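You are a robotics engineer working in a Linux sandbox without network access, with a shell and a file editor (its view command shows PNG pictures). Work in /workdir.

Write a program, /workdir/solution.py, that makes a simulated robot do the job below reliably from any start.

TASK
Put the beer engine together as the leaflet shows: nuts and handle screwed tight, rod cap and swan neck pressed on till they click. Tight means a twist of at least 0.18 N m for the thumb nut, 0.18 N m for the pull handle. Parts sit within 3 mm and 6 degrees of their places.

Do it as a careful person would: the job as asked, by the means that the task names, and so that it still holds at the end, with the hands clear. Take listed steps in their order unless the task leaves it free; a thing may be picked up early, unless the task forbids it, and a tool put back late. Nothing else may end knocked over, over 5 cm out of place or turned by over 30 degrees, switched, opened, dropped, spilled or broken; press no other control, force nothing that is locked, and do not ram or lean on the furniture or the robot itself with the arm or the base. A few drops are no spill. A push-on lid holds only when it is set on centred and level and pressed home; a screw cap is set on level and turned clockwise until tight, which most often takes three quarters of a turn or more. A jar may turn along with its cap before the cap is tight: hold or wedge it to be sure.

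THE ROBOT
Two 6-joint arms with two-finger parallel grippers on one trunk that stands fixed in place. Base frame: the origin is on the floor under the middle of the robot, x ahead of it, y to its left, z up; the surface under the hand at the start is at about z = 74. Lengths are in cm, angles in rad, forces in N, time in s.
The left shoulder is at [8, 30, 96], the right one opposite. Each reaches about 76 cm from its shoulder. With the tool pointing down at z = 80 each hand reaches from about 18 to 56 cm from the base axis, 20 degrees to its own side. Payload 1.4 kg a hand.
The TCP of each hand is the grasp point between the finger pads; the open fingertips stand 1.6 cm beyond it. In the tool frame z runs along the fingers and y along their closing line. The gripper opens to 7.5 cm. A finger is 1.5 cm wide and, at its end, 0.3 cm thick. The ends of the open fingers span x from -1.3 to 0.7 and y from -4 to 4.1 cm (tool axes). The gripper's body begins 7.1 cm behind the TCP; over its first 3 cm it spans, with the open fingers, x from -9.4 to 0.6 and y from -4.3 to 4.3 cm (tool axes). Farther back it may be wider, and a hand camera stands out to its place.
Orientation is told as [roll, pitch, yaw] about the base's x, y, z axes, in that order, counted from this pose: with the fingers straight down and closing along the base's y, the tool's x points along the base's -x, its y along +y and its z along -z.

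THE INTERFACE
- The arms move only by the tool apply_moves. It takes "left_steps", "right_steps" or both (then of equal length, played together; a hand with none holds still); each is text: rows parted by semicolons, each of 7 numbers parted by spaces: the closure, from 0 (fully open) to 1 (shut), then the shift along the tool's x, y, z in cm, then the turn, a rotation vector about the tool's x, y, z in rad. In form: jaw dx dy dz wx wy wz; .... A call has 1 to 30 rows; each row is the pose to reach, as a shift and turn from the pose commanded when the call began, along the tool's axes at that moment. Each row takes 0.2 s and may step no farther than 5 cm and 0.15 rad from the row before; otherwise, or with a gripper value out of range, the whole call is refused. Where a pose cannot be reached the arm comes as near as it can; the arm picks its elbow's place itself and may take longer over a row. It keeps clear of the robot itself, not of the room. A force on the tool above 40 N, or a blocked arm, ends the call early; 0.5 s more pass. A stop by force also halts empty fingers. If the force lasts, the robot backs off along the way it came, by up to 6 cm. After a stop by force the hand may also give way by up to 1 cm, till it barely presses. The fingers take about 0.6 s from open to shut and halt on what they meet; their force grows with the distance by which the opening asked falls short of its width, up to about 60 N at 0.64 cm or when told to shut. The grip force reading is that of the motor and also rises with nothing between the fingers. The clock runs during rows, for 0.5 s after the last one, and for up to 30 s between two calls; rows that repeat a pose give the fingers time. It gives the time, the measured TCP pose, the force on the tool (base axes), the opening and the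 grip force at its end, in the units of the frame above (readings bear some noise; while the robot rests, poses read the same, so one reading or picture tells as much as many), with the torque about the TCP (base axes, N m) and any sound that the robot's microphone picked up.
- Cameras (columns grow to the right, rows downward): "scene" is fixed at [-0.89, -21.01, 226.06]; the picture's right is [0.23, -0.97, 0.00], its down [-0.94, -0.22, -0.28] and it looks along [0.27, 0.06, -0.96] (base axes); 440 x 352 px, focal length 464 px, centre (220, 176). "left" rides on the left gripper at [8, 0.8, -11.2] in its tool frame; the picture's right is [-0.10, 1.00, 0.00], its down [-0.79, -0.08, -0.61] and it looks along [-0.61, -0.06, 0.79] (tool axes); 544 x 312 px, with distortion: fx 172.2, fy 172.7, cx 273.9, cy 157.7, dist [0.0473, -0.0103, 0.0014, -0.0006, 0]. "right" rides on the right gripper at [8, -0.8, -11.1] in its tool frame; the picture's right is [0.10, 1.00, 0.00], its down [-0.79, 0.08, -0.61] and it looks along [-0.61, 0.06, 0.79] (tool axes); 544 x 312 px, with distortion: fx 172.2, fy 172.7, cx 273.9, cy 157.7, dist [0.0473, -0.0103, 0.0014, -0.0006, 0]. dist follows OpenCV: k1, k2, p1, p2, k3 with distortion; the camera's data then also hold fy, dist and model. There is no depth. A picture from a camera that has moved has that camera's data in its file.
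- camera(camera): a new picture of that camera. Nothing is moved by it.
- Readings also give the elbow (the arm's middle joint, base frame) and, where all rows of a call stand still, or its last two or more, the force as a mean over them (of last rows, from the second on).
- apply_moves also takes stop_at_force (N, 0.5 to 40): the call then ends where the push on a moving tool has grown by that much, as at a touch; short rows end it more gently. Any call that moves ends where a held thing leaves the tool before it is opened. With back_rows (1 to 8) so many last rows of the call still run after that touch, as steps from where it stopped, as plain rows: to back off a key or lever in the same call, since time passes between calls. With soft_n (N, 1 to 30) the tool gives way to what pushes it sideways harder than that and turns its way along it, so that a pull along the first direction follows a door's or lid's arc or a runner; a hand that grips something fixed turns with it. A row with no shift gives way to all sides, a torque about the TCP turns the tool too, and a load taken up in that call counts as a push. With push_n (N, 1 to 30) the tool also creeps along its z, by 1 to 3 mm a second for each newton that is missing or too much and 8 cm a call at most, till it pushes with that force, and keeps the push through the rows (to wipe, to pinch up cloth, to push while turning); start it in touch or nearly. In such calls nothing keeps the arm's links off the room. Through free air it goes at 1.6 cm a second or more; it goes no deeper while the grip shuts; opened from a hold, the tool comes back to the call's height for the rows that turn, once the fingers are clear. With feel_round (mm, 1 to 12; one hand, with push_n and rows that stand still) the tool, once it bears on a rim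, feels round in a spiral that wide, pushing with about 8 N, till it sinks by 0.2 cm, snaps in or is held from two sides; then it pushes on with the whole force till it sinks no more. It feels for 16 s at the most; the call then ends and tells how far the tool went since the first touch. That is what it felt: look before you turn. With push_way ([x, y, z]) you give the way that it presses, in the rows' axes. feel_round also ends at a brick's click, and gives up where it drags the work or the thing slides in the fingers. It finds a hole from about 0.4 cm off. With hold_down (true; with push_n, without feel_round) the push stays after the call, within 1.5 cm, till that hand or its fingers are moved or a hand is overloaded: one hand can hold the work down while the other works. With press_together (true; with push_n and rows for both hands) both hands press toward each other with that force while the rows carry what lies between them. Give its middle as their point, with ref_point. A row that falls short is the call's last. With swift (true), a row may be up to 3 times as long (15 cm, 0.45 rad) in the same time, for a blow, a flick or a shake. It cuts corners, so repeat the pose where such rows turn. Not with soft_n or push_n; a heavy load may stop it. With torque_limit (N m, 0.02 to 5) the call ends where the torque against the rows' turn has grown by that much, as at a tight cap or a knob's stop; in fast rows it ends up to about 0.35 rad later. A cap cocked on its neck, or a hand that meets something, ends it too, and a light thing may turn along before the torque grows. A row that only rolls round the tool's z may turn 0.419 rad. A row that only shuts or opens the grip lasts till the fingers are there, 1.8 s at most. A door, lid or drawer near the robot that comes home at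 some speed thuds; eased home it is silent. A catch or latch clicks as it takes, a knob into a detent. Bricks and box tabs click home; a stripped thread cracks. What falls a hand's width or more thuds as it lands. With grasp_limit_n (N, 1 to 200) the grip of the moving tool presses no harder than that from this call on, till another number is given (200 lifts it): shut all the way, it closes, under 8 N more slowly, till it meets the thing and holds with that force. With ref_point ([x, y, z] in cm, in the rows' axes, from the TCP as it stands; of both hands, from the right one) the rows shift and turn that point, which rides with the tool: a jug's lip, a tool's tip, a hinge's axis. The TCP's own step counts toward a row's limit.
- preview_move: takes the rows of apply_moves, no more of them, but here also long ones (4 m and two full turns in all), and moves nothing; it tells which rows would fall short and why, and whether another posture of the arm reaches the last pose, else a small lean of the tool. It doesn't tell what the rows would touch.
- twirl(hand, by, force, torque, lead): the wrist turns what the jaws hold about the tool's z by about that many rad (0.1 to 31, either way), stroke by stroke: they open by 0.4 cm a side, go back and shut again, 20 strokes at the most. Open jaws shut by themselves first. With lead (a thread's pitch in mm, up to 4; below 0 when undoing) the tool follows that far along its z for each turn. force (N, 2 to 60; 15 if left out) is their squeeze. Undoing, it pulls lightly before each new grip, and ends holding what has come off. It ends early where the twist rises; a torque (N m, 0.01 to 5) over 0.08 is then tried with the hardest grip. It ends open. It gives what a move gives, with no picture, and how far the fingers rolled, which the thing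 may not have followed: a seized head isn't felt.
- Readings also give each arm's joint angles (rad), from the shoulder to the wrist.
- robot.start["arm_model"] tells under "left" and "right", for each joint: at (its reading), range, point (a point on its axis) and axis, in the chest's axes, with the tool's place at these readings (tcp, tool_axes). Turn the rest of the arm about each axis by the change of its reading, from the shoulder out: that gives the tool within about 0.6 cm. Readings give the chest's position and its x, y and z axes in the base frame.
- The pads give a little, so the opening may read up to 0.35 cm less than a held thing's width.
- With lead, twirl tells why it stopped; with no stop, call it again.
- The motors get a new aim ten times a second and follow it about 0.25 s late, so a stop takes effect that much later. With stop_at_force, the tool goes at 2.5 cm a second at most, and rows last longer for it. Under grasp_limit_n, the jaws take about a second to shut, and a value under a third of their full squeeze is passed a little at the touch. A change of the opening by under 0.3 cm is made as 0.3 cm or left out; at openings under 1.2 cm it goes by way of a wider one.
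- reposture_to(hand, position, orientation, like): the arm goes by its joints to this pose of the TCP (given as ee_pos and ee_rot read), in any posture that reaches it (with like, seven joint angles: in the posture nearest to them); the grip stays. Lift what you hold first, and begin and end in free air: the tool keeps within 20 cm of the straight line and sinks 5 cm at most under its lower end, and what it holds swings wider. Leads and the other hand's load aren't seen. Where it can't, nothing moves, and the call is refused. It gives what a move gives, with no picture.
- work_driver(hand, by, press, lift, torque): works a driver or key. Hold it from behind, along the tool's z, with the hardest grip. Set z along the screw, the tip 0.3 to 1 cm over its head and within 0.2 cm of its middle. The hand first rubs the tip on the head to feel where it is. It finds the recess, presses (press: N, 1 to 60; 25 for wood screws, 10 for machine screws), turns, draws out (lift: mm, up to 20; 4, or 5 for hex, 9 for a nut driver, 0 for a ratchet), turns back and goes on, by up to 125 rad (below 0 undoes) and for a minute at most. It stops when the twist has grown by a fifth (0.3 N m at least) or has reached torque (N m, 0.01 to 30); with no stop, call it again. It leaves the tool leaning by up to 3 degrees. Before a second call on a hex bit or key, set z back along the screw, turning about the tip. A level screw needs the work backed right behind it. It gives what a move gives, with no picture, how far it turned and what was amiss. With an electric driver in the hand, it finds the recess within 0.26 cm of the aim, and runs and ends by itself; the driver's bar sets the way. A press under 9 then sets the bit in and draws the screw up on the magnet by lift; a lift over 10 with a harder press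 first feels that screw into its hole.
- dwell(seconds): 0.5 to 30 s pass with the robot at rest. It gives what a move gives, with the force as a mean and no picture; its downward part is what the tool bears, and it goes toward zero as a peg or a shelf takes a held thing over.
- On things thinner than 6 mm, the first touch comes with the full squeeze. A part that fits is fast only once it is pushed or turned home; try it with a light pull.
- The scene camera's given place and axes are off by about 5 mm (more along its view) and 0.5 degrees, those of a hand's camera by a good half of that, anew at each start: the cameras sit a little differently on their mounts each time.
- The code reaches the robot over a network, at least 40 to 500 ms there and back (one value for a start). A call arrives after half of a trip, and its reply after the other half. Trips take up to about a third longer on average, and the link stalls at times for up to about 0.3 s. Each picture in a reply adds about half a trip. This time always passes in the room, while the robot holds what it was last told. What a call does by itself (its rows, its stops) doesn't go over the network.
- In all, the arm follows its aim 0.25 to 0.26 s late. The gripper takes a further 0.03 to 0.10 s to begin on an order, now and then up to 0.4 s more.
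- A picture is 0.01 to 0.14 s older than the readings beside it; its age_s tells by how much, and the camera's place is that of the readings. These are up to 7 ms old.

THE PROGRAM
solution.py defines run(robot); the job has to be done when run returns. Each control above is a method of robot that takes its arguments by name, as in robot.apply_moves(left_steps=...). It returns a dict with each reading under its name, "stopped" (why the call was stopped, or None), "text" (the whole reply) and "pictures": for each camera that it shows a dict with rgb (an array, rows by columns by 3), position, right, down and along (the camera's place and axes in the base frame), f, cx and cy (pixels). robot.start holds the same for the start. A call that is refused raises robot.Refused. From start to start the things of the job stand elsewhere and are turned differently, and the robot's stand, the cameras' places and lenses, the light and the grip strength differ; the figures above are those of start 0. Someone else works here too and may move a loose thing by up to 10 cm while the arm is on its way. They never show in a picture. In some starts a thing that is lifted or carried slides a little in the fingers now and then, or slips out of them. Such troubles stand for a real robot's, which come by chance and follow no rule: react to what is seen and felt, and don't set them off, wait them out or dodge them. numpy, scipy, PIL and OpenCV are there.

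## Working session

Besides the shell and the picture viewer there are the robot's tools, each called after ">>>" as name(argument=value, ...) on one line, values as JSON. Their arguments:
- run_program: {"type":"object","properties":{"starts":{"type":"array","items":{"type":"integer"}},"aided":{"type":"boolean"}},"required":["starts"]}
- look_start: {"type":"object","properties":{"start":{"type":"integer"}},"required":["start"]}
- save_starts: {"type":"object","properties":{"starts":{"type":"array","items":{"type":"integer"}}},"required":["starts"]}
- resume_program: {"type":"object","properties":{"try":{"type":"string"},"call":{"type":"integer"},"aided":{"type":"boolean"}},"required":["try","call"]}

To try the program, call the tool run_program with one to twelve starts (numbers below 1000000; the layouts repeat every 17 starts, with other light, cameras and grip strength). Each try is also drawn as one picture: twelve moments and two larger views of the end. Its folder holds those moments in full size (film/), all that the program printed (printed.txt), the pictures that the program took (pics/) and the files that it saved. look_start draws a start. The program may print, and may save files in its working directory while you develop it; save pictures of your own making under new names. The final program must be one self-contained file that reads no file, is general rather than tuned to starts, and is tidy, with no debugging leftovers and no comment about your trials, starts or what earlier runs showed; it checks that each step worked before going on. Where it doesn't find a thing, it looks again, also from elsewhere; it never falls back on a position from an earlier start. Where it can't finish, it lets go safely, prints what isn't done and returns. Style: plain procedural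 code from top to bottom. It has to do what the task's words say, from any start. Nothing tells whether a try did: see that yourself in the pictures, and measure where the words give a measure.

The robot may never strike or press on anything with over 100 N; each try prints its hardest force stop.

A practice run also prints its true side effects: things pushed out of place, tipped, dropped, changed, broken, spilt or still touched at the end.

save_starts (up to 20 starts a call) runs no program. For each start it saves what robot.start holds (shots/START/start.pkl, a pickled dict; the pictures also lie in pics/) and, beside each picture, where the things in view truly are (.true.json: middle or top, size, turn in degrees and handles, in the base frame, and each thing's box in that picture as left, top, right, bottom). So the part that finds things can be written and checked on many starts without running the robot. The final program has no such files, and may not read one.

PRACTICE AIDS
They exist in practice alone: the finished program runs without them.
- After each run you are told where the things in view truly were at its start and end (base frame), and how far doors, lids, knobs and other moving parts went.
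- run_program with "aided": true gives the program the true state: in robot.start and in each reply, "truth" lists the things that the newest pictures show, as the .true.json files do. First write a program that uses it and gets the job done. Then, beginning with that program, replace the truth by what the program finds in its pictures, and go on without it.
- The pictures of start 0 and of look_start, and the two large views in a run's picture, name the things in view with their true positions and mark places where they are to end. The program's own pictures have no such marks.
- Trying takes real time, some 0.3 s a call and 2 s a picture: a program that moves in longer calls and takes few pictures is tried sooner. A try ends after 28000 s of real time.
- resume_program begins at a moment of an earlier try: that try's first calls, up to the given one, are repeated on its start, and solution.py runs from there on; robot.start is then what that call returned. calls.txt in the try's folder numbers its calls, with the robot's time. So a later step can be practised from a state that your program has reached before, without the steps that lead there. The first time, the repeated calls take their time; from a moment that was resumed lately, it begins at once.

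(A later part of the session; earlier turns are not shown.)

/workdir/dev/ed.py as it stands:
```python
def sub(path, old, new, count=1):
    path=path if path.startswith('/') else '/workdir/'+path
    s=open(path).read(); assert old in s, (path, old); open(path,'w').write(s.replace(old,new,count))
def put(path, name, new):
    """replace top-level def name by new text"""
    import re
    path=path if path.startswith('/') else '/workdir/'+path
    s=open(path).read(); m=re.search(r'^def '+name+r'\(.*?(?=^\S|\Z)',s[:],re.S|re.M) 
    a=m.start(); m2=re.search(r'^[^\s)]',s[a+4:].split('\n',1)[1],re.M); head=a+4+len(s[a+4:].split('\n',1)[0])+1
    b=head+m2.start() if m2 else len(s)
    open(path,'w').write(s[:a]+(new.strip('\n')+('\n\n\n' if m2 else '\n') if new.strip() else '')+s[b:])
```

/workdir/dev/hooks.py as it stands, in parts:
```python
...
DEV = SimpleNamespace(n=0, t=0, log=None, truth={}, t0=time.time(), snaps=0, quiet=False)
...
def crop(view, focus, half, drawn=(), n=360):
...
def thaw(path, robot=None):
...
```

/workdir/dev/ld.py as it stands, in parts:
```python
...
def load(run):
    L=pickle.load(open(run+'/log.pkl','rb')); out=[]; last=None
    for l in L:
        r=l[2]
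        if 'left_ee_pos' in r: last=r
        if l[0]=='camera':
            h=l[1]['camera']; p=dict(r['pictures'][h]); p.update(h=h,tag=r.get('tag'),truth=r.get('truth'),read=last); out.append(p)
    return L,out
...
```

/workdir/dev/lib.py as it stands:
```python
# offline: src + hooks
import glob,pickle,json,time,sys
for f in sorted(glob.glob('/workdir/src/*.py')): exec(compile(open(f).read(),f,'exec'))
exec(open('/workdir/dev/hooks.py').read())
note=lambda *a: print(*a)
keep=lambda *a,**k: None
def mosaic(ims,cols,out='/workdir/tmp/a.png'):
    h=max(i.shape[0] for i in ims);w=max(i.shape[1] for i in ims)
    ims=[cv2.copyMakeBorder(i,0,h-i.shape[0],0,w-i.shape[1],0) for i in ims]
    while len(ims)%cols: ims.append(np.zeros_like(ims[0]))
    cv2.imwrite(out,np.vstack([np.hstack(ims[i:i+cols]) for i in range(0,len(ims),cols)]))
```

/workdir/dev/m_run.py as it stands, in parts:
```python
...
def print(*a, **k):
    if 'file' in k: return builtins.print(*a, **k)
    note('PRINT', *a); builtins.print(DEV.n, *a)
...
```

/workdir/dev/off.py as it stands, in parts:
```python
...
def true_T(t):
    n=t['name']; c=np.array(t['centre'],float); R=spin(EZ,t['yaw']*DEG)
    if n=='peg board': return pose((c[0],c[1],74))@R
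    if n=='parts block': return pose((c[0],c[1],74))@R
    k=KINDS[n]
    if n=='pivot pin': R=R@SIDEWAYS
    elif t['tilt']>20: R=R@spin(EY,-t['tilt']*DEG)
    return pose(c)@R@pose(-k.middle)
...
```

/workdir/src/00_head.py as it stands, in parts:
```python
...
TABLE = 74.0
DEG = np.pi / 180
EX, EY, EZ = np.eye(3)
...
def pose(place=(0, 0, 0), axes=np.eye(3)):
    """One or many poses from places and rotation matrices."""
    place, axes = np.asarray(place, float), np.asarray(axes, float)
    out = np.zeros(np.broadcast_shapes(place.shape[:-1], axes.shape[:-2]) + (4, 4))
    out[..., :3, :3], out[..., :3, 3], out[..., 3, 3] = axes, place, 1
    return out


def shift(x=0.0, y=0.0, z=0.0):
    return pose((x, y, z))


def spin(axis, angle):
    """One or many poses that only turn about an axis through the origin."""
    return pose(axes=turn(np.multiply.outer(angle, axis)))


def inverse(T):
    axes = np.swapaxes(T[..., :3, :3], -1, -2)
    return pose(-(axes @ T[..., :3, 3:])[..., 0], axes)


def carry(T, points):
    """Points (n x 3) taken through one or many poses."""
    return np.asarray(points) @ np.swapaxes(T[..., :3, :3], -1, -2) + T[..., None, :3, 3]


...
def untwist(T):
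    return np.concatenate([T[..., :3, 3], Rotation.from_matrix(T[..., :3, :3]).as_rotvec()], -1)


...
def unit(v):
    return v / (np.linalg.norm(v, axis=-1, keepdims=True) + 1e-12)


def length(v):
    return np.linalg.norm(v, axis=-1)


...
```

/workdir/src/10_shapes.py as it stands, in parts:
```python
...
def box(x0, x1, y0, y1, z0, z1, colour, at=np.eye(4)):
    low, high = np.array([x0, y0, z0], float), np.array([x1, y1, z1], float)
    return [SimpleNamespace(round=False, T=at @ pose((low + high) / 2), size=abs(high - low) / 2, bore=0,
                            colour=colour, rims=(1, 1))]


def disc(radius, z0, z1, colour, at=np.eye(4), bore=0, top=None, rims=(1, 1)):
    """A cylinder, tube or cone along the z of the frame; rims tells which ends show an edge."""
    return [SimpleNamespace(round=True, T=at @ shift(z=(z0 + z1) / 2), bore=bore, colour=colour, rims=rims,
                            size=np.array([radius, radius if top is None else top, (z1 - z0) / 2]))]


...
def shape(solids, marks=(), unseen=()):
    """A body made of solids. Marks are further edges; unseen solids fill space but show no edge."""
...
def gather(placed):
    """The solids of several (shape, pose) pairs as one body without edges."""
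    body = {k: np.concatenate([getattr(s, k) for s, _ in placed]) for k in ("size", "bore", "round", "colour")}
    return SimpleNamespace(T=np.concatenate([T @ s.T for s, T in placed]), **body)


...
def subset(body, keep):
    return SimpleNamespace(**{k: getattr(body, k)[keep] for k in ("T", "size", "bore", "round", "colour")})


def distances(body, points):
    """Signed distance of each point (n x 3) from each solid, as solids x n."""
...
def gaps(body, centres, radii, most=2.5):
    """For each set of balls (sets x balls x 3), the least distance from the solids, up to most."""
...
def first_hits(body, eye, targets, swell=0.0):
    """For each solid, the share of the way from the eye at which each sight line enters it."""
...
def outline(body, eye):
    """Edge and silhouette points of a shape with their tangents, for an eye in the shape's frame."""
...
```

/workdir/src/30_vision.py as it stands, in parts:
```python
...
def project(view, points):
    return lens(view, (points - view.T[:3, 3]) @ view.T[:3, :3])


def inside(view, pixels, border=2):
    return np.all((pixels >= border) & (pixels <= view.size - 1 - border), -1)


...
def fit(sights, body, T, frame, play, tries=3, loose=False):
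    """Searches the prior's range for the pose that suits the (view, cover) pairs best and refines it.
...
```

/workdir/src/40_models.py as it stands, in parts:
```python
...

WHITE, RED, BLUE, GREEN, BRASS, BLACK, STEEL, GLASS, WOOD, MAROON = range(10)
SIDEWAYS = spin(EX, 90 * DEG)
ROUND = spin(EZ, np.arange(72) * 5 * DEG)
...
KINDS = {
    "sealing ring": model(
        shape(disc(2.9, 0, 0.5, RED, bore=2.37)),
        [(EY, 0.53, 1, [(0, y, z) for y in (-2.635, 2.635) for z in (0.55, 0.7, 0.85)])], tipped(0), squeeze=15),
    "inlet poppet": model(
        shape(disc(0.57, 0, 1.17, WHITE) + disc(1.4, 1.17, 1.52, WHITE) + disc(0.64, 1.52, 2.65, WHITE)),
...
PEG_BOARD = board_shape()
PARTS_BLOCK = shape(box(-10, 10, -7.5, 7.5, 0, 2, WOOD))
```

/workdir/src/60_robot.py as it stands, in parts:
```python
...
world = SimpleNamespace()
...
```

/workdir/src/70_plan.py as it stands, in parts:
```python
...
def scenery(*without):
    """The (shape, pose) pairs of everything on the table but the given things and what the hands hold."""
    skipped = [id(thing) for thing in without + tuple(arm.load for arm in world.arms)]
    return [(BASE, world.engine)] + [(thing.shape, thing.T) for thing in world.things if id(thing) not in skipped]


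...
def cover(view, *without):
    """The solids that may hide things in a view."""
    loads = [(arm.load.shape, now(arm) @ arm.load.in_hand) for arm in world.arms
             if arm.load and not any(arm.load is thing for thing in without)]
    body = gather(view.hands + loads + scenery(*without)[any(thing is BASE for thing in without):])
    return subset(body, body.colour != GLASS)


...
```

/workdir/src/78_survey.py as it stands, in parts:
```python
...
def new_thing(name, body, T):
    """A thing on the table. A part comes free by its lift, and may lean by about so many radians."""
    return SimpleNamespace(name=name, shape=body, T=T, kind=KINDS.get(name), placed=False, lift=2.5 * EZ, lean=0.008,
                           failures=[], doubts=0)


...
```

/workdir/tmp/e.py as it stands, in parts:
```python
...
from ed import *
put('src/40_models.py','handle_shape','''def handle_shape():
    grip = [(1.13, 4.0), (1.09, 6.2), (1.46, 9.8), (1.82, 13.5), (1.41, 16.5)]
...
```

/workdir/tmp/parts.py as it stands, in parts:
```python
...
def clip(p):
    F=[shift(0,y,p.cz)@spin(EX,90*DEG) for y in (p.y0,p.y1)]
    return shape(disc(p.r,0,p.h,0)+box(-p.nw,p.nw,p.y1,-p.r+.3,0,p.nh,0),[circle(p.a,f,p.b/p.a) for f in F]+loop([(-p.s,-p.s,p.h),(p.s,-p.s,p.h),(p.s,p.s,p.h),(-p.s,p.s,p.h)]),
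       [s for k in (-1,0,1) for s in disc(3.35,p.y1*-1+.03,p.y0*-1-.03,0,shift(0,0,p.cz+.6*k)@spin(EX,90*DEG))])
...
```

```bash
cd /workdir; cat > tmp/s4.py <<'E'
import pickle,numpy as np,collections
np.set_printoptions(precision=2,suppress=True,linewidth=200)
out,TT=pickle.load(open('tmp/col.pkl','rb'))
N='WHITE RED BLUE GREEN BRASS BLACK STEEL GLASS WOOD MAROON rest table'.split()
g=collections.defaultdict(list)
for f,k,n,c,F,tab in out: g[(N[c],n)].append(F)
for key in sorted(g):
    F=np.vstack(g[key]); p=np.percentile(F,[16,50,84],axis=0); print(*key,len(F),p[1],(p[2]-p[0])/2)
for f in TT:
    for h in (0,1):
        s=[o for o in out if o[0]==f and (o[1]<6 or 12<=o[1]<16)!=h]
        print(f.split('/')[1],h,np.median([o[5] for o in s],0).round(),*[np.median(np.vstack([o[4] for o in s if N[o[3]]==c]),0)[:3] for c in('WOOD','MAROON')],np.vstack([o[4] for o in s if o[3]==-1]).std(0))
E
python3 tmp/s4.py; cat > tmp/s5.py <<'E'
exec(open('/workdir/dev/lib.py').read())
for f in sorted(glob.glob('runs/03[68]*/ck/0048_survey.pkl')):
    d=thaw(f); print(f[5:16],[(k,t['centre'],t['size'],t['yaw'],t['tilt']) for k,v in DEV.truth.items() if 'leaf' in k or 'tin' in k for t in v])
E
python3 tmp/s5.py
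```

```text
BLACK base 16113 [ 0.08 -0.02 -1.3   0.29] [0.07 0.05 0.18 0.27]
BLACK cylinder head 7605 [ 0.04  0.02 -0.96  0.34] [0.03 0.03 0.26 0.31]
BLACK hand 26900 [ 0.07 -0.03 -0.93  0.38] [0.04 0.05 0.62 0.33]
BLACK pull handle 8132 [ 0.1  -0.08 -1.3   0.33] [0.06 0.07 0.15 0.27]
BLUE gland bush 2011 [-0.44  0.56 -0.38  0.82] [0.11 0.07 0.29 0.1 ]
BRASS base 13219 [ 0.27 -0.6  -0.72  0.8 ] [0.08 0.21 0.4  0.15]
BRASS cylinder head 2524 [ 0.24 -0.58 -0.58  0.85] [0.08 0.19 0.52 0.12]
BRASS pivot pin 1453 [ 0.33 -0.75 -0.51  0.75] [0.06 0.18 0.21 0.15]
BRASS pull handle 5521 [ 0.34 -0.76 -0.59  0.81] [0.1  0.29 0.32 0.15]
BRASS pump clip 3524 [ 0.29 -0.67 -0.69  0.65] [0.09 0.24 0.23 0.33]
BRASS thumb nut 5535 [ 0.27 -0.65 -0.58  0.75] [0.05 0.16 0.25 0.16]
GLASS pump cylinder 6093 [-0.03 -0.   -0.08  0.22] [0.02 0.01 0.1  0.21]
GREEN pump clip 2089 [-0.02 -0.23 -0.4   0.84] [0.13 0.12 0.42 0.09]
MAROON base 18390 [ 0.51 -0.13 -0.68  0.37] [0.08 0.04 0.16 0.28]
RED rod cap 1345 [ 0.93 -0.14 -0.44  0.78] [0.17 0.07 0.35 0.08]
RED sealing ring 2310 [ 0.91 -0.3  -0.48  0.86] [0.14 0.06 0.22 0.1 ]
STEEL base 11513 [ 0.07 -0.05 -0.22  0.78] [0.1  0.04 0.38 0.19]
STEEL drip catcher 7527 [ 0.03 -0.01 -0.23  0.79] [0.02 0.03 0.29 0.15]
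STEEL piston 3193 [ 0.04 -0.03 -0.22  0.71] [0.04 0.03 0.21 0.19]
STEEL pivot pin 504 [ 0.12 -0.13 -0.11  0.72] [0.04 0.06 0.15 0.13]
STEEL rocker arm 4299 [ 0.06 -0.02 -0.38  0.76] [0.09 0.04 0.3  0.18]
STEEL swan neck 5602 [ 0.11 -0.09 -0.09  0.79] [0.08 0.11 0.21 0.14]
WHITE inlet poppet 1630 [ 0.03 -0.01  0.32  0.84] [0.02 0.02 0.18 0.1 ]
WHITE piston 4821 [ 0.03 -0.01  0.44  0.69] [0.01 0.01 0.29 0.21]
WHITE swan neck 716 [ 0.05 -0.03  0.42  0.69] [0.01 0.02 0.15 0.2 ]
WOOD parts block 12006 [ 0.21 -0.3   0.13  0.27] [0.02 0.03 0.15 0.32]
WOOD peg board 13915 [ 0.21 -0.31  0.06  0.59] [0.02 0.03 0.22 0.3 ]
rest rest 19800 [ 0.06 -0.05  0.07  0.2 ] [0.07 0.04 0.45 0.29]
table table 19512 [-0.   0.   0.   0.1] [0.01 0.01 0.11 0.19]
036_start12 0 [113. 104.  92.] [ 0.21 -0.31  0.1 ] [ 0.52 -0.15 -0.71] [0.01 0.01 0.15 0.23]
036_start12 1 [118. 107.  92.] [ 0.21 -0.31  0.14] [ 0.51 -0.14 -0.71] [0.02 0.02 0.13 0.2 ]
038_start0 0 [112. 104.  91.] [ 0.21 -0.31  0.09] [ 0.51 -0.14 -0.71] [0.02 0.03 0.13 0.15]
038_start0 1 [120. 110.  96.] [ 0.21 -0.31  0.09] [ 0.51 -0.13 -0.63] [0.02 0.02 0.15 0.25]
038_start1 0 [133. 126. 107.] [ 0.21 -0.31  0.07] [ 0.51 -0.13 -0.66] [0.03 0.03 0.22 0.24]
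038_start1 1 [136. 121.  99.] [ 0.2  -0.31  0.13] [ 0.51 -0.13 -0.7 ] [0.03 0.03 0.2  0.26]
038_start13 0 [138. 123. 100.] [ 0.21 -0.3   0.12] [ 0.5  -0.13 -0.68] [0.02 0.02 0.16 0.23]
038_start13 1 [118. 105.  86.] [ 0.21 -0.31  0.08] [ 0.51 -0.13 -0.7 ] [0.02 0.02 0.16 0.18]
038_start15 0 [132. 118. 100.] [ 0.21 -0.31  0.07] [ 0.52 -0.15 -0.71] [0.01 0.02 0.14 0.2 ]
038_start15 1 [126. 112.  95.] [ 0.21 -0.32  0.09] [ 0.5  -0.13 -0.66] [0.01 0.01 0.15 0.2 ]
038_start16 0 [107.  95.  82.] [ 0.22 -0.31  0.08] [ 0.51 -0.14 -0.71] [0.02 0.02 0.12 0.18]
038_start16 1 [111.  98.  85.] [ 0.22 -0.31  0.13] [ 0.48 -0.13 -0.61] [0.01 0.01 0.13 0.19]
038_start3 0 [119. 113. 104.] [ 0.21 -0.3   0.12] [ 0.51 -0.13 -0.69] [0.01 0.01 0.14 0.25]
038_start3 1 [127. 120. 109.] [ 0.22 -0.31  0.13] [ 0.5  -0.13 -0.67] [0.01 0.01 0.12 0.23]
038_start5 0 [157. 136. 111.] [ 0.2  -0.3   0.13] [ 0.5  -0.14 -0.65] [0.02 0.01 0.12 0.25]
038_start5 1 [171. 161. 140.] [ 0.2  -0.29  0.07] [ 0.5  -0.12 -0.7 ] [0.01 0.01 0.13 0.25]
038_start6 0 [125. 111.  93.] [ 0.21 -0.3   0.08] [ 0.53 -0.14 -0.66] [0.02 0.02 0.15 0.22]
038_start6 1 [139. 129. 110.] [ 0.2  -0.31  0.07] [ 0.51 -0.13 -0.7 ] [0.01 0.02 0.15 0.23]
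038_start8 0 [121. 105.  91.] [ 0.21 -0.31  0.09] [ 0.51 -0.15 -0.7 ] [0.01 0.01 0.12 0.19]
038_start8 1 [130. 122. 111.] [ 0.21 -0.31  0.08] [ 0.49 -0.13 -0.69] [0.01 0.01 0.11 0.16]
036_start12 []
038_start0/ []
038_start1/ [('leaflet', [71.1, 56.0, 87.3], [42.0, 19.3, 26.5], -73.0, 0), ('brass polish tin', [82.0, -32.0, 79.1], [7.2, 7.2, 10.2], -90.0, 0)]
038_start13 [('leaflet', [76.5, 29.0, 87.3], [42.0, 19.3, 26.5], -88.0, 0)]
038_start15 [('leaflet', [81.4, 12.0, 87.3], [42.0, 19.3, 26.5], -88.0, 0)]
038_start16 [('leaflet', [80.1, 18.5, 87.3], [42.0, 19.3, 26.5], -86.0, 0)]
038_start3/ []
038_start5/ []
038_start6/ [('leaflet', [81.0, 33.5, 87.3], [42.0, 19.3, 26.5], -88.0, 0)]
038_start8/ [('brass polish tin', [92.0, -42.0, 79.1], [7.2, 7.2, 10.2], -90.0, 0)]
```

```bash
cd /workdir; cat > src/72_find.py <<'E'


# ---------------------------------------------------------------- finding things

# How each colour looks against the table, as means and spreads of: log red over green, log blue over
# green, log brightness, and how busy the picture is. The last two rows are the table and anything else.
TINTS = np.array([
    [0.03, -0.01, 0.42, 0.6, 0.02, 0.02, 0.2, 0.3],
    [0.90, -0.22, -0.45, 0.8, 0.18, 0.12, 0.35, 0.25],
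    [-0.40, 0.50, -0.38, 0.8, 0.15, 0.15, 0.35, 0.25],
    [-0.02, -0.23, -0.40, 0.8, 0.13, 0.1, 0.42, 0.2],
    [0.28, -0.65, -0.60, 0.7, 0.08, 0.2, 0.35, 0.3],
    [0.06, -0.01, -1.10, 0.4, 0.06, 0.06, 0.3, 0.35],
    [0.05, -0.02, -0.28, 0.75, 0.05, 0.04, 0.3, 0.18],
    [-0.04, 0.0, -0.08, 0.25, 0.018, 0.015, 0.2, 0.25],
    [0.21, -0.31, 0.08, 0.4, 0.03, 0.04, 0.25, 0.35],
    [0.51, -0.13, -0.68, 0.4, 0.1, 0.05, 0.2, 0.35],
    [0.0, 0.0, 0.0, 0.1, 0.013, 0.015, 0.15, 0.2],
    [0.1, -0.1, 0.0, 0.4, 0.2, 0.2, 0.6, 0.4]], "f4")
TABLE_GRID = np.array([(x, y, TABLE) for x in np.arange(19, 98, 1.0) for y in np.arange(-74, 74, 1.0)])


def read_colours(views, *without):
    """Notes in each view the chance of each colour at each pixel, and how far it sees past known things."""
    middle = TABLE_GRID[np.all(np.abs(TABLE_GRID[:, :2] - (52, 0)) < (26, 54), 1)]
    for view in views:
        pixels = np.stack(np.meshgrid(*(np.arange(1.5, n + 2, 4) for n in view.size)), -1)
        rays = cv2.undistortPoints(((pixels - view.centre) / view.focal).reshape(-1, 1, 2), np.eye(3), view.dist)[:, 0]
        ends = carry(view.T, unit(np.column_stack([rays, np.ones(len(rays))])))
        view.depth = first_hits(cover(view, *without), view.T[:3, 3], ends, 0.1).min(0).reshape(pixels.shape[:2])
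        u, v, weight = pixels_of(view, middle + 0.3 * EZ)
        tone = np.log(view.rgb + 8)
        tone -= np.median(tone[v, u][weight > 0] if weight.any() else tone[0], 0)
        looks = np.dstack([tone[..., ::2] - tone[..., 1:2], tone.mean(2), cv2.GaussianBlur(length(view.slant), (0, 0), 1.5)])
        odds = np.dstack([(1 + np.sum(((looks - row[:4]) / row[4:]) ** 2, 2) / 8) ** -6 / row[4:].prod() for row in TINTS])
        view.odds = (odds / odds.sum(2, keepdims=True)).astype("f2")


def pixels_of(view, points):
    """The columns and rows of points in a view, and how well it shows them."""
    pixels, far = project(view, points), length(points - view.T[:3, 3])
    u, v = np.moveaxis(np.clip(pixels + 0.5, 0, view.size - 1).astype(int), -1, 0)
    return u, v, inside(view, pixels) * (view.depth[v // 4, u // 4] > far) * view.focal[0] / far


def filling(body, count=40):
    """Points that fill a shape, and their colours."""
    sides = outline(body, np.array([0, 1e3, 0]))[0]
    points = np.random.default_rng(0).uniform(sides.min(0), sides.max(0), (3000, 3))
    apart = distances(body, points)
    within = np.flatnonzero(apart.min(0) < -0.05)[:count]
    return points[within], body.colour[apart.argmin(0)[within]]


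def likeness(views, points, colours):
    """For each set of points, from 0 to 1, how well the views show the given colours there."""
    votes, seen = 0, 3.0 * len(colours)
    for view in views:
        u, v, weight = pixels_of(view, points)
        votes, seen = votes + np.sum(weight * view.odds[v, u, colours], -1), seen + weight.sum(-1)
    return votes / seen


def best_views(views, points, count=6):
    shown = np.array([pixels_of(view, points)[2].mean() for view in views])
    return [views[i] for i in np.argsort(-shown)[:count] if shown[i] >= 0.3 * shown.max()]


def peaks(scores, apart, count):
    """The indices of the best scores, of which each is apart from all better ones."""
    chosen, scores = [], np.array(scores, float)
    while len(chosen) < count and scores.max() >= 0:
        chosen.append(scores.argmax())
        scores[~apart(chosen[-1])] = -1
    return chosen


def guesses(views, thing, rests, count):
    """The poses of a thing, at rest on the table or on a slab, that suit the colours in the views best."""
    (points, colours), around = filling(thing.shape), gather(scenery(thing))
    slabs = subset(around, around.size[:, :2].min(1) > 5)
    rests = pose(-carry(rests, points).mean(1) * (1, 1, 0)) @ rests

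    def judged(views, places, turns):
        poses = pose(places + np.outer(gaps(slabs, places[:, None] + EZ, 0) < 0, 2.03 * EZ)) @ turns
        spots = carry(poses, points)
        return poses, likeness(views, spots, colours) * (gaps(around, spots[:, ::3], 0, 0) > -0.45)

    turns = (ROUND[:, None] @ rests[[0, 0, *range(len(rests))]]).reshape(-1, 4, 4)
    _, scores = judged(views, TABLE_GRID, turns[np.random.default_rng(0).integers(len(turns), size=len(TABLE_GRID))])
    is_round = thing.kind and len(thing.kind.spins) > 2
    turns = np.concatenate([ROUND[::72 if is_round and abs(rest[2, 2]) > 0.99 else 2] @ rest for rest in rests])
    steps = np.array([(x, y, 0) for x in (-1, 0, 1) for y in (-1, 0, 1)])
    found, every = [], np.arange(len(turns))
    for seed in peaks(scores - 0.45 * scores.max(), lambda i: length(TABLE_GRID - TABLE_GRID[i]) > 2.2 + points.std(), 6):
        near, places = best_views(views, TABLE_GRID[seed] + carry(rests[0], points) + 2 * EZ, 9), TABLE_GRID[[seed] * len(turns)]
        for stride in np.array([1, 1, 0.5, 0.25]) * (0.5 + 0.25 * points.std(0).max()):
            tried = (places[:, None] + stride * steps).reshape(-1, 3)
            poses, merit = judged(near, tried, np.repeat(turns, len(steps), 0))
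            best = merit.reshape(len(turns), -1).argmax(1) + len(steps) * every
            places = tried[best]
        found.append((poses[best], merit[best]))
    poses, merit = (np.concatenate(column) for column in zip(*found))
    marks = carry(poses, [(0, 0, 0), (0, 0, 4), (0 if is_round else 4, 0, 0)])
    return poses[peaks(merit - 0.55 * merit.max(), lambda i: length(marks - marks[i]).max(1) > 2, count)]


def examine(views, thing, T, play):
    """Fits a thing near a pose. Its merit tells how well both edges and colours bear it out."""
    points, colours = filling(thing.shape, 100)
    near = best_views(views, carry(T, points))
    found = fit([(view, cover(view, thing)) for view in near], thing.shape, T, pose(carry(T, points).mean(0)), play, 3)
    found.likeness = likeness(near, carry(found.T, points), colours)
    found.merit = found.score * np.sqrt(found.likeness)
    return found
E
python3 - <<'E'
exec(open('/workdir/dev/ed.py').read())
sub('src/40_models.py','PARTS_BLOCK = shape(box(-10, 10, -7.5, 7.5, 0, 2, WOOD))','''PARTS_BLOCK = shape(box(-10, 10, -7.5, 7.5, 0, 2, WOOD))
LEAFLET = shape(box(-21, 21, 0, 0.4, 0, 29.7, WHITE, shift(y=-9.65) @ spin(EX, -27 * DEG)))
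TIN = shape(disc(3.6, 0, 10.2, RED))''')
E
cat > tmp/f1.py <<'E'
exec(open('/workdir/dev/lib.py').read())
out,TT=pickle.load(open('tmp/col.pkl','rb'))
for f in sorted(TT):
    if f.split('start')[1].split('/')[0] not in sys.argv[1].split(','): continue
    d=thaw(f); views=d['views']; world.things=[]
    tt=[(n,T) for n,T in TT[f] if not np.isnan(T).any()]+[(k,true_T(t)) for k,v in DEV.truth.items() if 'leaf' in k or 'tin' in k for t in v]
    t0=time.time(); read_colours(views); print(f,time.time()-t0)
    for name,body in [('leaflet',LEAFLET),('brass polish tin',TIN),('peg board',PEG_BOARD),('parts block',PARTS_BLOCK)]+[(n,KINDS[n].shape) for n in ('cylinder head','drip catcher','pump clip','piston','rocker arm','pump cylinder','thumb nut','thumb nut','gland bush','rod cap','inlet poppet')]:
        t0=time.time(); th=new_thing(name,body,np.eye(4))
        G=guesses(views,th,th.kind.rests if th.kind else np.eye(4)[None],8 if th.kind else 2); t1=time.time()
        F=[examine(views,th,T,(.4,.4,.1,0,0,.15) if th.kind else (1,1,.1,0,0,.07)) for T in G]
        def err(T):
            c=th.kind.middle if th.kind else np.zeros(3)
            e=[(length(carry(T,[c])-carry(U,[c]))[0],np.degrees(length(untwist(inverse(U)@T@(th.kind.spins if th.kind else ROUND if 'tin' in name else ROUND[:1]))[:,3:]).min())) for n,U in tt if n==name]
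            return min(e) if e else (9,9)
        o=np.argsort([-x.merit for x in F])
        print(name.split()[-1],f'{t1-t0:.0f}+{time.time()-t1:.0f}s',' | '.join(f'#{i} {F[i].score:.2f} {F[i].likeness:.2f} e{err(F[i].T)[0]:.1f} {err(F[i].T)[1]:.0f}' for i in o[:4]).replace('0.','.'))
        th.T=F[o[0]].T; world.things.append(th)
        if name=='parts block':
            world.things+=[new_thing(n,KINDS[n].shape,T) for n,T in tt if n in('swan neck','pull handle','sealing ring','pivot pin')]; read_colours(views)
E
(OMP_NUM_THREADS=1 python3 tmp/f1.py 1 > tmp/o1 2>&1 &  OMP_NUM_THREADS=1 python3 tmp/f1.py 8 > tmp/o2 2>&1; wait); cat tmp/o1 tmp/o2
```

```text
runs/038_start1/ck/0048_survey.pkl 3.8785712718963623
leaflet 2+1s #1 .12 .77 e44.6 160 | #0 .09 .76 e46.5 137
tin 1+0s #1 .42 .45 e.4 0 | #0 .41 .42 e.3 0
board 1+1s #0 .14 .70 e55.6 116 | #1 .11 .74 e58.8 152
block 1+1s #0 .20 .67 e127.8 172 | #1 .05 .74 e132.6 34
head 3+3s #5 .19 .62 e85.8 172 | #3 .15 .66 e88.9 175 | #2 .14 .69 e87.1 123 | #4 .14 .63 e85.0 179
catcher 2+2s #3 .47 .57 e.0 0 | #4 .39 .54 e.2 3 | #1 .38 .53 e.1 1 | #0 .11 .55 e13.1 12
clip 1+3s #2 .41 .76 e.0 0 | #5 .26 .66 e4.2 179 | #1 .11 .69 e2.2 156 | #7 .11 .69 e6.9 92
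piston 1+2s #0 .11 .64 e72.4 101 | #6 .07 .63 e72.2 101 | #2 .06 .60 e73.2 101 | #4 .04 .64 e82.4 101
arm 2+3s #4 .18 .58 e93.8 132 | #6 .15 .57 e93.5 121 | #3 .14 .58 e91.4 136 | #2 .11 .58 e93.7 91
cylinder 1+2s #2 .05 .52 e24.4 90 | #1 .04 .55 e21.8 90 | #3 .02 .55 e25.7 90 | #4 .02 .55 e24.9 2
nut 1+1s #7 .14 .84 e55.6 0 | #4 .13 .86 e56.2 90 | #1 .10 .86 e56.3 90 | #5 .09 .83 e55.3 90
nut 1+1s #4 .17 .86 e56.4 90 | #1 .12 .86 e56.4 90 | #6 .11 .86 e56.2 0 | #0 .10 .86 e56.4 90
bush 1+1s #6 .23 .34 e.1 0 | #4 .17 .34 e1.0 90 | #0 .16 .35 e.3 90 | #2 .16 .35 e.4 90
cap 1+1s #0 .56 .77 e.0 0 | #2 .37 .75 e.2 90 | #3 .35 .76 e.1 90 | #1 .30 .75 e.2 160
poppet 1+1s #5 .20 .85 e29.6 124 | #4 .17 .84 e29.2 180 | #6 .13 .85 e29.3 54 | #1 .13 .84 e29.1 54
runs/038_start8/ck/0048_survey.pkl 3.68664813041687
leaflet 2+1s #0 .06 .59 e9.0 9 | #1 .03 .55 e9.0 9
tin 1+0s #1 .37 .40 e.6 0 | #0 .37 .38 e.5 0
board 2+1s #0 .10 .69 e59.3 117 | #1 .06 .64 e57.4 132
block 2+1s #0 .59 .68 e.0 180 | #1 .12 .64 e118.4 31
head 3+3s #0 .45 .69 e.0 0 | #7 .45 .69 e.0 0 | #2 .45 .69 e.0 0 | #4 .26 .70 e.4 180
catcher 2+3s #1 .31 .58 e.0 0 | #0 .31 .57 e.0 0 | #2 .31 .58 e.2 1 | #3 .15 .49 e2.5 90
clip 2+2s #4 .10 .38 e41.3 168 | #3 .09 .38 e39.9 171 | #5 .09 .36 e38.0 165 | #6 .08 .36 e4.8 141
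piston 1+3s #1 .21 .68 e48.0 101 | #3 .21 .66 e48.1 101 | #2 .16 .66 e39.6 101 | #5 .15 .70 e43.3 101
arm 2+3s #4 .10 .47 e45.6 128 | #5 .08 .61 e51.5 94 | #3 .08 .56 e46.9 142 | #6 .08 .60 e51.8 100
cylinder 1+2s #0 .16 .74 e.2 2 | #5 .11 .68 e1.2 90 | #2 .09 .71 e1.2 90 | #4 .09 .68 e1.5 90
nut 1+1s #7 .27 .60 e14.4 90 | #3 .26 .64 e14.3 90 | #2 .18 .65 e14.2 90 | #4 .18 .62 e14.0 90
nut 1+1s #7 .25 .60 e14.4 90 | #3 .22 .64 e14.3 90 | #2 .20 .64 e14.2 90 | #5 .17 .62 e13.9 90
bush 1+1s #4 .38 .86 e.0 1 | #7 .20 .85 e.4 90 | #3 .19 .84 e.2 90 | #0 .18 .86 e.3 90
cap 1+1s #5 .30 .47 e.3 90 | #1 .29 .44 e.0 2 | #0 .28 .47 e.5 160 | #4 .28 .47 e.4 90
poppet 1+1s #2 .16 .84 e39.5 54 | #6 .14 .84 e39.5 124 | #0 .09 .84 e39.4 124 | #4 .07 .84 e39.3 54
```

```bash
cd /workdir; cat > tmp/f2.py <<'E'
exec(open('/workdir/dev/lib.py').read())
ims=[]
PAL=np.array([(255,255,255),(0,0,255),(255,0,0),(0,160,0),(0,170,220),(0,0,0),(255,0,255),(255,255,0),(120,200,255),(40,40,130),(110,110,110),(60,90,60)],'u1')
for s in (1,16):
    d=thaw(f'runs/038_start{s}/ck/0048_survey.pkl'); views=d['views']; world.things=[]; read_colours(views)
    T=true_T(DEV.truth['leaflet'][0])
    for v in best_views(views,carry(T,filling(LEAFLET)[0]),12)[::4]:
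        ims.append(crop(v,T[:3,3]+10*EZ,28,[(LEAFLET,T,cover(v))]))
    ims.append(cv2.rotate(PAL[views[1 if s==1 else 7].odds.argmax(2)],cv2.ROTATE_180))
mosaic(ims,4)
E
python3 tmp/f2.py
```

```text
(no output)
```

View /workdir/tmp/a.png

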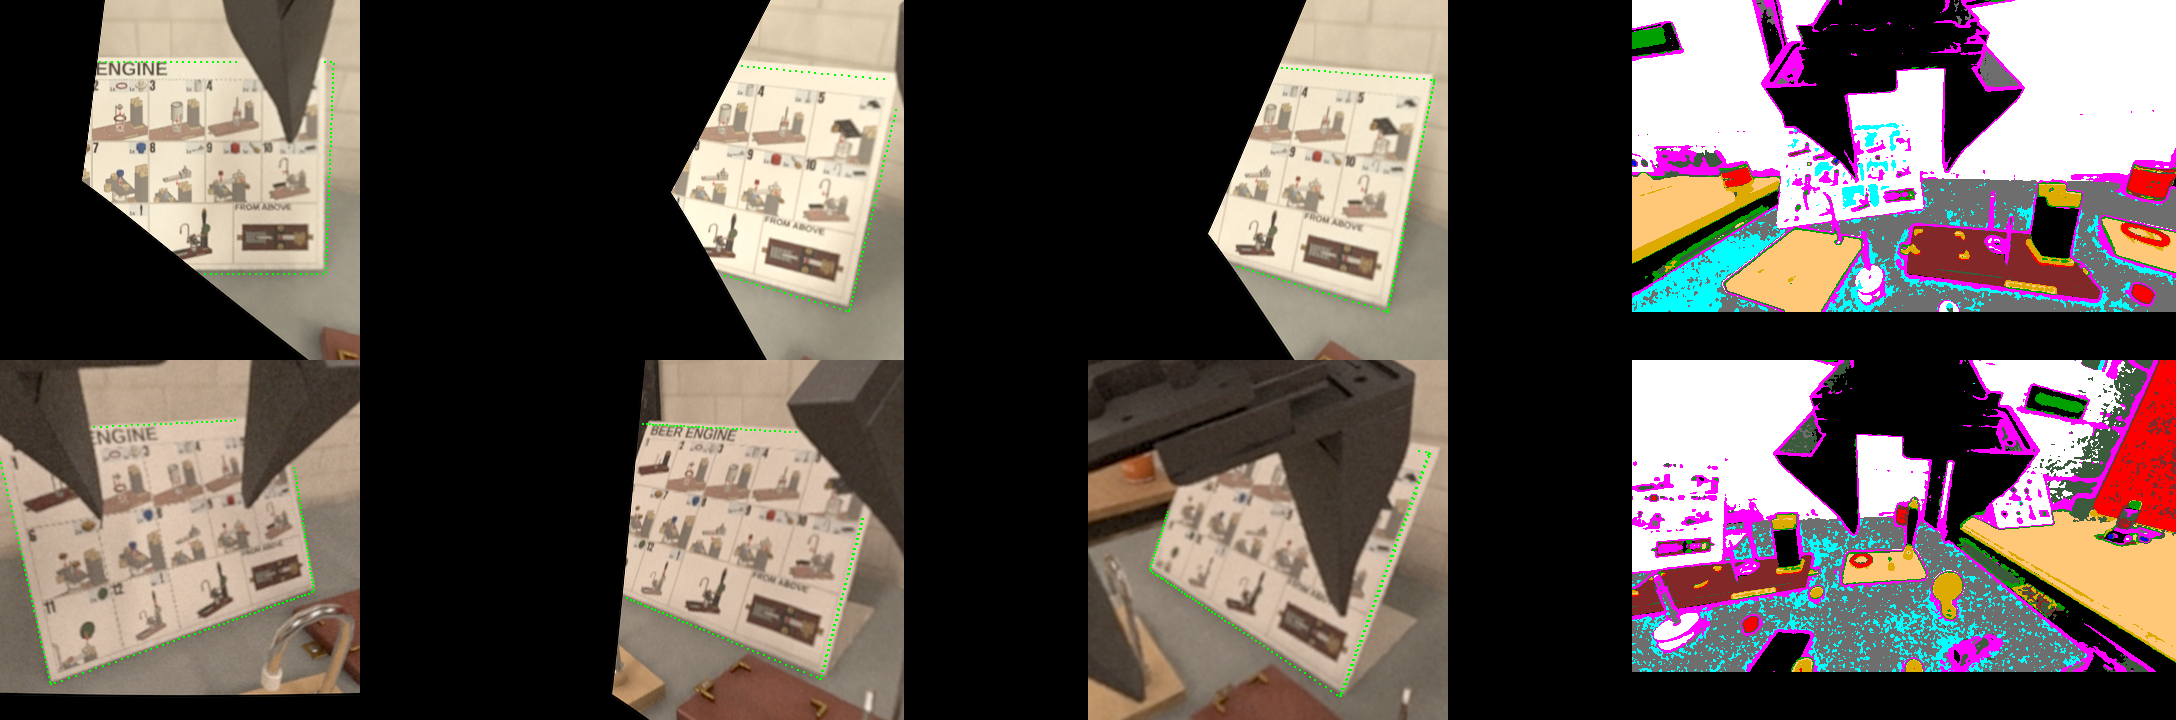

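```bash
cd /workdir; python3 - <<'E'
exec(open('/workdir/dev/ed.py').read())
F='src/72_find.py'
sub('src/40_models.py','WOOD, MAROON = range(10)','WOOD, MAROON, GREY, MOTLEY = range(12)')
sub(F,"log brightness, and how busy the picture is. The last two rows are the table and anything else.","log brightness, and how busy the picture is. Grey is the table itself.")
put(F,'read_colours','''
def read_colours(views, *without):
    """Notes in each view how far it sees, and for each pixel the chance that something unknown of each colour is there."""
    middle = TABLE_GRID[np.all(np.abs(TABLE_GRID[:, :2] - (52, 0)) < (26, 54), 1)]
    for view in views:
        pixels = np.stack(np.meshgrid(*(np.arange(1.5, n + 2, 4) for n in view.size)), -1)
        rays = cv2.undistortPoints(((pixels - view.centre) / view.focal).reshape(-1, 1, 2), np.eye(3), view.dist)[:, 0]
        known = gather([(cover(view, *without), np.eye(4)), world.table])
        hits = first_hits(known, view.T[:3, 3], carry(view.T, unit(np.column_stack([rays, np.ones(len(rays))]))), 0.2)
        view.depth = hits.min(0).reshape(pixels.shape[:2]) + 0.4
        behind = np.where(np.isinf(view.depth), MOTLEY, known.colour[hits.argmin(0)].reshape(view.depth.shape))
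        behind = behind.repeat(4, 0).repeat(4, 1)[:view.size[1], :view.size[0], None]
        u, v, weight = pixels_of(view, middle + 0.3 * EZ)
        tone = np.log(view.rgb + 8)
        tone -= np.median(tone[v, u][weight > 0] if weight.any() else tone[0], 0)
        looks = np.dstack([tone[..., ::2] - tone[..., 1:2], tone.mean(2), cv2.GaussianBlur(length(view.slant), (0, 0), 1.5)])
        odds = np.dstack([(1 + np.sum(((looks - row[:4]) / row[4:]) ** 2, 2) / 8) ** -6 / row[4:].prod() for row in TINTS])
        explained = (behind == np.arange(len(TINTS))) | (behind == MOTLEY) | (behind != GREY) & (np.arange(len(TINTS)) == STEEL)
        view.odds = (odds / odds.sum(2, keepdims=True) * np.where(explained, 0.25, 1)).astype("f2")


def find_table(views):
    """The table's top, as a shape and its pose."""
    grey = sum(likeness(views, TABLE_GRID[:, None] + 0.3 * EZ, [colour]) for colour in (GREY, GLASS))
    grey = cv2.morphologyEx((grey > 0.3).reshape(-1, 148).astype("u1"), cv2.MORPH_OPEN, np.ones((5, 5)))
    low, high = np.percentile(TABLE_GRID[grey.ravel() > 0], [0.5, 99.5], 0)
    return shape([], unseen=box(low[0] - 2, high[0] + 2, low[1] - 2, high[1] + 2, -2, 0, GREY)), shift(z=TABLE)
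''')
put(F,'filling','''
def filling(body, count=40):
    """Points that fill a shape, and their colours."""
    sides = outline(body, np.array([0, 1e3, 0]))[0]
    points = np.random.default_rng(0).uniform(sides.min(0), sides.max(0), (3000, 3))
    apart = distances(body, points)
    within = np.flatnonzero(apart.min(0) < -0.05)[:count]
    return points[within], body.colour[apart.argmin(0)[within]]
''')
put(F,'likeness','''
def likeness(views, points, colours):
    """For each set of points, from 0 to 1, how well the views show the given colours there."""
    votes, seen = 0, 3.0 * len(colours)
    for view in views:
        u, v, weight = pixels_of(view, points)
        votes, seen = votes + np.sum(weight * view.odds[v, u, colours], -1), seen + weight.sum(-1)
    return votes / seen


def contrast(views, points, colours):
    """Like likeness, less that of the ground round each set of points."""
    outward = (points - points.mean(-2, keepdims=True))[..., :16, :] * (1, 1, 0)
    ground = points[..., :16, :] + 0.3 * outward + unit(outward) * (1.2 + 0.6 * length(outward).mean(-1))[..., None, None]
    ground[..., 2] = points[..., 2].min(-1, keepdims=True) + 0.2
    return np.maximum(likeness(views, points, colours) - 0.8 * likeness(views, ground, colours[:16]), 0)
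''')
sub(F,"return poses, likeness(views, spots, colours) *","return poses, contrast(views, spots, colours) *")
sub(F,"found.likeness = likeness(near,","found.likeness = contrast(near,")
sub('tmp/f1.py',"t0=time.time(); read_colours(views); print(f,time.time()-t0)","world.table=shape([], unseen=box(17,100,-76,76,-2,0,GREY)),shift(z=TABLE); read_colours(views); world.table=find_table(views); read_colours(views); b=world.table[0]; print(f,b.T[0,:2,3]-b.size[0,:2],b.T[0,:2,3]+b.size[0,:2])")
sub('tmp/f1.py',"        if name=='parts block':","        if name=='brass polish tin':\n            for t in world.things: t.shape=copy.copy(t.shape); t.shape.colour=t.shape.colour*0+MOTLEY\n        if name=='parts block':")
sub('tmp/f1.py',"o[:4]","o[:3]")
E
(OMP_NUM_THREADS=1 python3 tmp/f1.py 1,0 > tmp/o1 2>&1 &  OMP_NUM_THREADS=1 python3 tmp/f1.py 8,16 > tmp/o2 2>&1; wait); cat tmp/o1 tmp/o2
```

```text
runs/038_start0/ck/0048_survey.pkl [ 21.   -75.24] [96. 52.]
leaflet 2+1s #0 .31 .36 e9.0 9 | #1 .17 .29 e9.0 9
tin 2+0s #1 .42 .25 e9.0 9 | #0 .18 .24 e9.0 9
board 2+1s #0 .23 .60 e66.5 29 | #1 .16 .62 e66.6 32
block 2+1s #1 .11 .57 e2.8 13 | #0 .06 .30 e5.1 132
head 2+2s #5 .45 .49 e.0 0 | #2 .45 .49 e.0 0 | #0 .29 .45 e.5 180
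catcher 2+2s #2 .34 .41 e1.3 0 | #6 .29 .40 e.4 6 | #0 .30 .37 e2.3 0
clip 2+3s #0 .33 .49 e.1 0 | #6 .16 .42 e.7 118 | #1 .14 .47 e.2 107
piston 3+4s #5 .48 .52 e.0 2 | #6 .16 .55 e6.5 101 | #2 .15 .53 e6.4 101
arm 4+4s #4 .21 .44 e49.5 147 | #5 .16 .40 e48.7 111 | #0 .13 .42 e82.4 92
cylinder 2+2s #1 .10 .32 e1.4 90 | #6 .08 .32 e1.0 90 | #3 .08 .28 e1.4 90
nut 2+1s #0 .57 .77 e.0 1 | #1 .56 .78 e.0 2 | #5 .35 .78 e.3 180
nut 3+2s #0 .59 .77 e.0 1 | #1 .56 .78 e.0 2 | #5 .35 .78 e.3 180
bush 2+1s #1 .30 .68 e.0 0 | #2 .26 .67 e.6 90 | #0 .25 .68 e.6 90
cap 1+0s #7 .43 .48 e.2 90 | #1 .42 .51 e.1 90 | #0 .40 .51 e.3 160
poppet 2+2s #4 .53 .59 e.1 1 | #3 .32 .62 e.0 124 | #0 .31 .62 e.1 54
runs/038_start1/ck/0048_survey.pkl [ 17. -43.] [90. 75.]
leaflet 2+1s #1 .26 .34 e18.1 180 | #0 .26 .34 e18.1 180
tin 2+1s #1 .43 .26 e.3 0 | #0 .41 .29 e.3 0
board 3+2s #1 .23 .48 e.8 5 | #0 .14 .49 e1.4 9
block 2+1s #1 .56 .54 e.0 180 | #0 .56 .53 e.0 0
head 3+4s #1 .54 .60 e.0 0 | #3 .54 .59 e.0 0 | #0 .32 .52 e.1 180
catcher 3+3s #6 .47 .39 e.0 0 | #2 .47 .35 e.0 0 | #4 .22 .33 e3.1 7
clip 2+4s #2 .41 .62 e.0 1 | #1 .25 .53 e4.2 178 | #7 .10 .52 e5.7 90
piston 3+6s #1 .18 .45 e38.9 101 | #2 .15 .47 e31.2 101 | #6 .14 .40 e38.6 101
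arm 5+7s #7 .20 .40 e71.6 177 | #2 .15 .54 e44.8 169 | #4 .13 .50 e72.6 128
cylinder 3+2s #1 .31 .27 e.0 2 | #2 .15 .23 e1.5 90 | #5 .09 .21 e2.3 90
nut 2+1s #5 .56 .62 e.0 1 | #7 .32 .63 e.4 90 | #2 .23 .59 e15.1 90
nut 2+1s #6 .33 .63 e.4 90 | #2 .23 .59 e15.1 90 | #5 .23 .57 e15.2 90
bush 2+1s #5 .23 .29 e.1 0 | #1 .17 .33 e1.1 90 | #3 .16 .32 e.8 90
cap 2+1s #5 .58 .70 e.1 0 | #6 .37 .70 e.2 90 | #1 .34 .77 e.1 90
poppet 3+1s #3 .25 .63 e.1 124 | #0 .24 .60 e.1 54 | #2 .24 .60 e.2 54
runs/038_start16/ck/0048_survey.pkl [ 26. -75.] [99.   40.76]
leaflet 2+1s #0 .08 .38 e21.5 141 | #1 .06 .40 e23.5 162
tin 2+0s #1 .43 .15 e9.0 9 | #0 .16 .17 e9.0 9
board 2+1s #0 .19 .57 e66.4 2 | #1 .09 .59 e67.0 10
block 2+1s #1 .17 .58 e2.2 174 | #0 .06 .48 e3.2 142
head 2+3s #2 .55 .51 e.0 0 | #3 .55 .51 e.0 0 | #0 .32 .64 e.3 180
catcher 3+3s #4 .48 .45 e.0 0 | #2 .46 .45 e.0 0 | #0 .46 .40 e.0 0
clip 3+3s #0 .32 .49 e.1 0 | #2 .17 .49 e1.0 70 | #1 .16 .49 e.6 38
piston 3+5s #7 .20 .53 e34.4 101 | #4 .23 .38 e24.9 101 | #6 .18 .52 e6.4 101
arm 3+3s #4 .20 .46 e47.9 171 | #0 .17 .43 e47.8 164 | #1 .17 .36 e5.8 91
cylinder 2+2s #3 .14 .36 e1.7 90 | #1 .13 .41 e1.1 90 | #5 .11 .40 e1.0 90
nut 3+2s #4 .56 .73 e.0 2 | #7 .32 .76 e.2 180 | #3 .24 .81 e.5 90
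nut 2+1s #5 .58 .73 e.1 2 | #3 .26 .81 e.5 90 | #0 .26 .79 e.5 90
bush 2+1s #7 .38 .75 e.0 1 | #0 .22 .82 e.2 90 | #6 .19 .73 e.3 90
cap 2+1s #1 .68 .81 e.0 2 | #6 .45 .82 e.0 90 | #3 .44 .74 e.2 90
poppet 3+1s #3 .15 .66 e49.8 124 | #2 .13 .57 e49.7 54 | #6 .10 .59 e19.8 124
runs/038_start8/ck/0048_survey.pkl [ 26.   -50.22] [99. 74.]
leaflet 2+1s #0 .28 .34 e9.0 9 | #1 .25 .35 e9.0 9
tin 2+0s #0 .37 .19 e.4 0 | #1 .37 .18 e.4 0
board 4+2s #0 .24 .54 e65.9 13 | #1 .17 .49 e63.0 168
block 2+1s #0 .07 .50 e3.7 128 | #1 .07 .43 e3.5 147
head 3+4s #1 .45 .59 e.0 0 | #5 .45 .59 e.0 0 | #3 .45 .59 e.0 0
catcher 3+4s #3 .32 .43 e.0 0 | #0 .31 .42 e.1 0 | #1 .22 .40 e2.0 4
clip 4+5s #1 .11 .29 e23.9 129 | #4 .10 .31 e21.6 166 | #2 .09 .27 e2.5 146
piston 5+5s #6 .15 .39 e54.4 101 | #4 .15 .32 e47.0 101 | #2 .11 .39 e6.3 101
arm 4+4s #5 .16 .45 e55.7 153 | #1 .16 .42 e55.8 158 | #6 .13 .42 e.4 170
cylinder 2+4s #5 .16 .34 e.2 2 | #0 .10 .33 e1.5 90 | #3 .10 .36 e1.2 90
nut 3+1s #2 .26 .60 e14.2 90 | #6 .24 .53 e.5 90 | #7 .23 .53 e.5 90
nut 2+1s #2 .31 .59 e14.1 90 | #6 .24 .53 e.5 90 | #7 .23 .53 e.5 90
bush 2+1s #4 .38 .71 e.0 1 | #3 .19 .75 e.2 90 | #1 .18 .80 e.3 90
cap 2+1s #7 .30 .43 e.3 90 | #1 .29 .47 e.3 90 | #0 .28 .45 e.5 160
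poppet 2+2s #6 .28 .48 e.1 2 | #0 .20 .50 e.8 54 | #4 .18 .55 e.3 124
```

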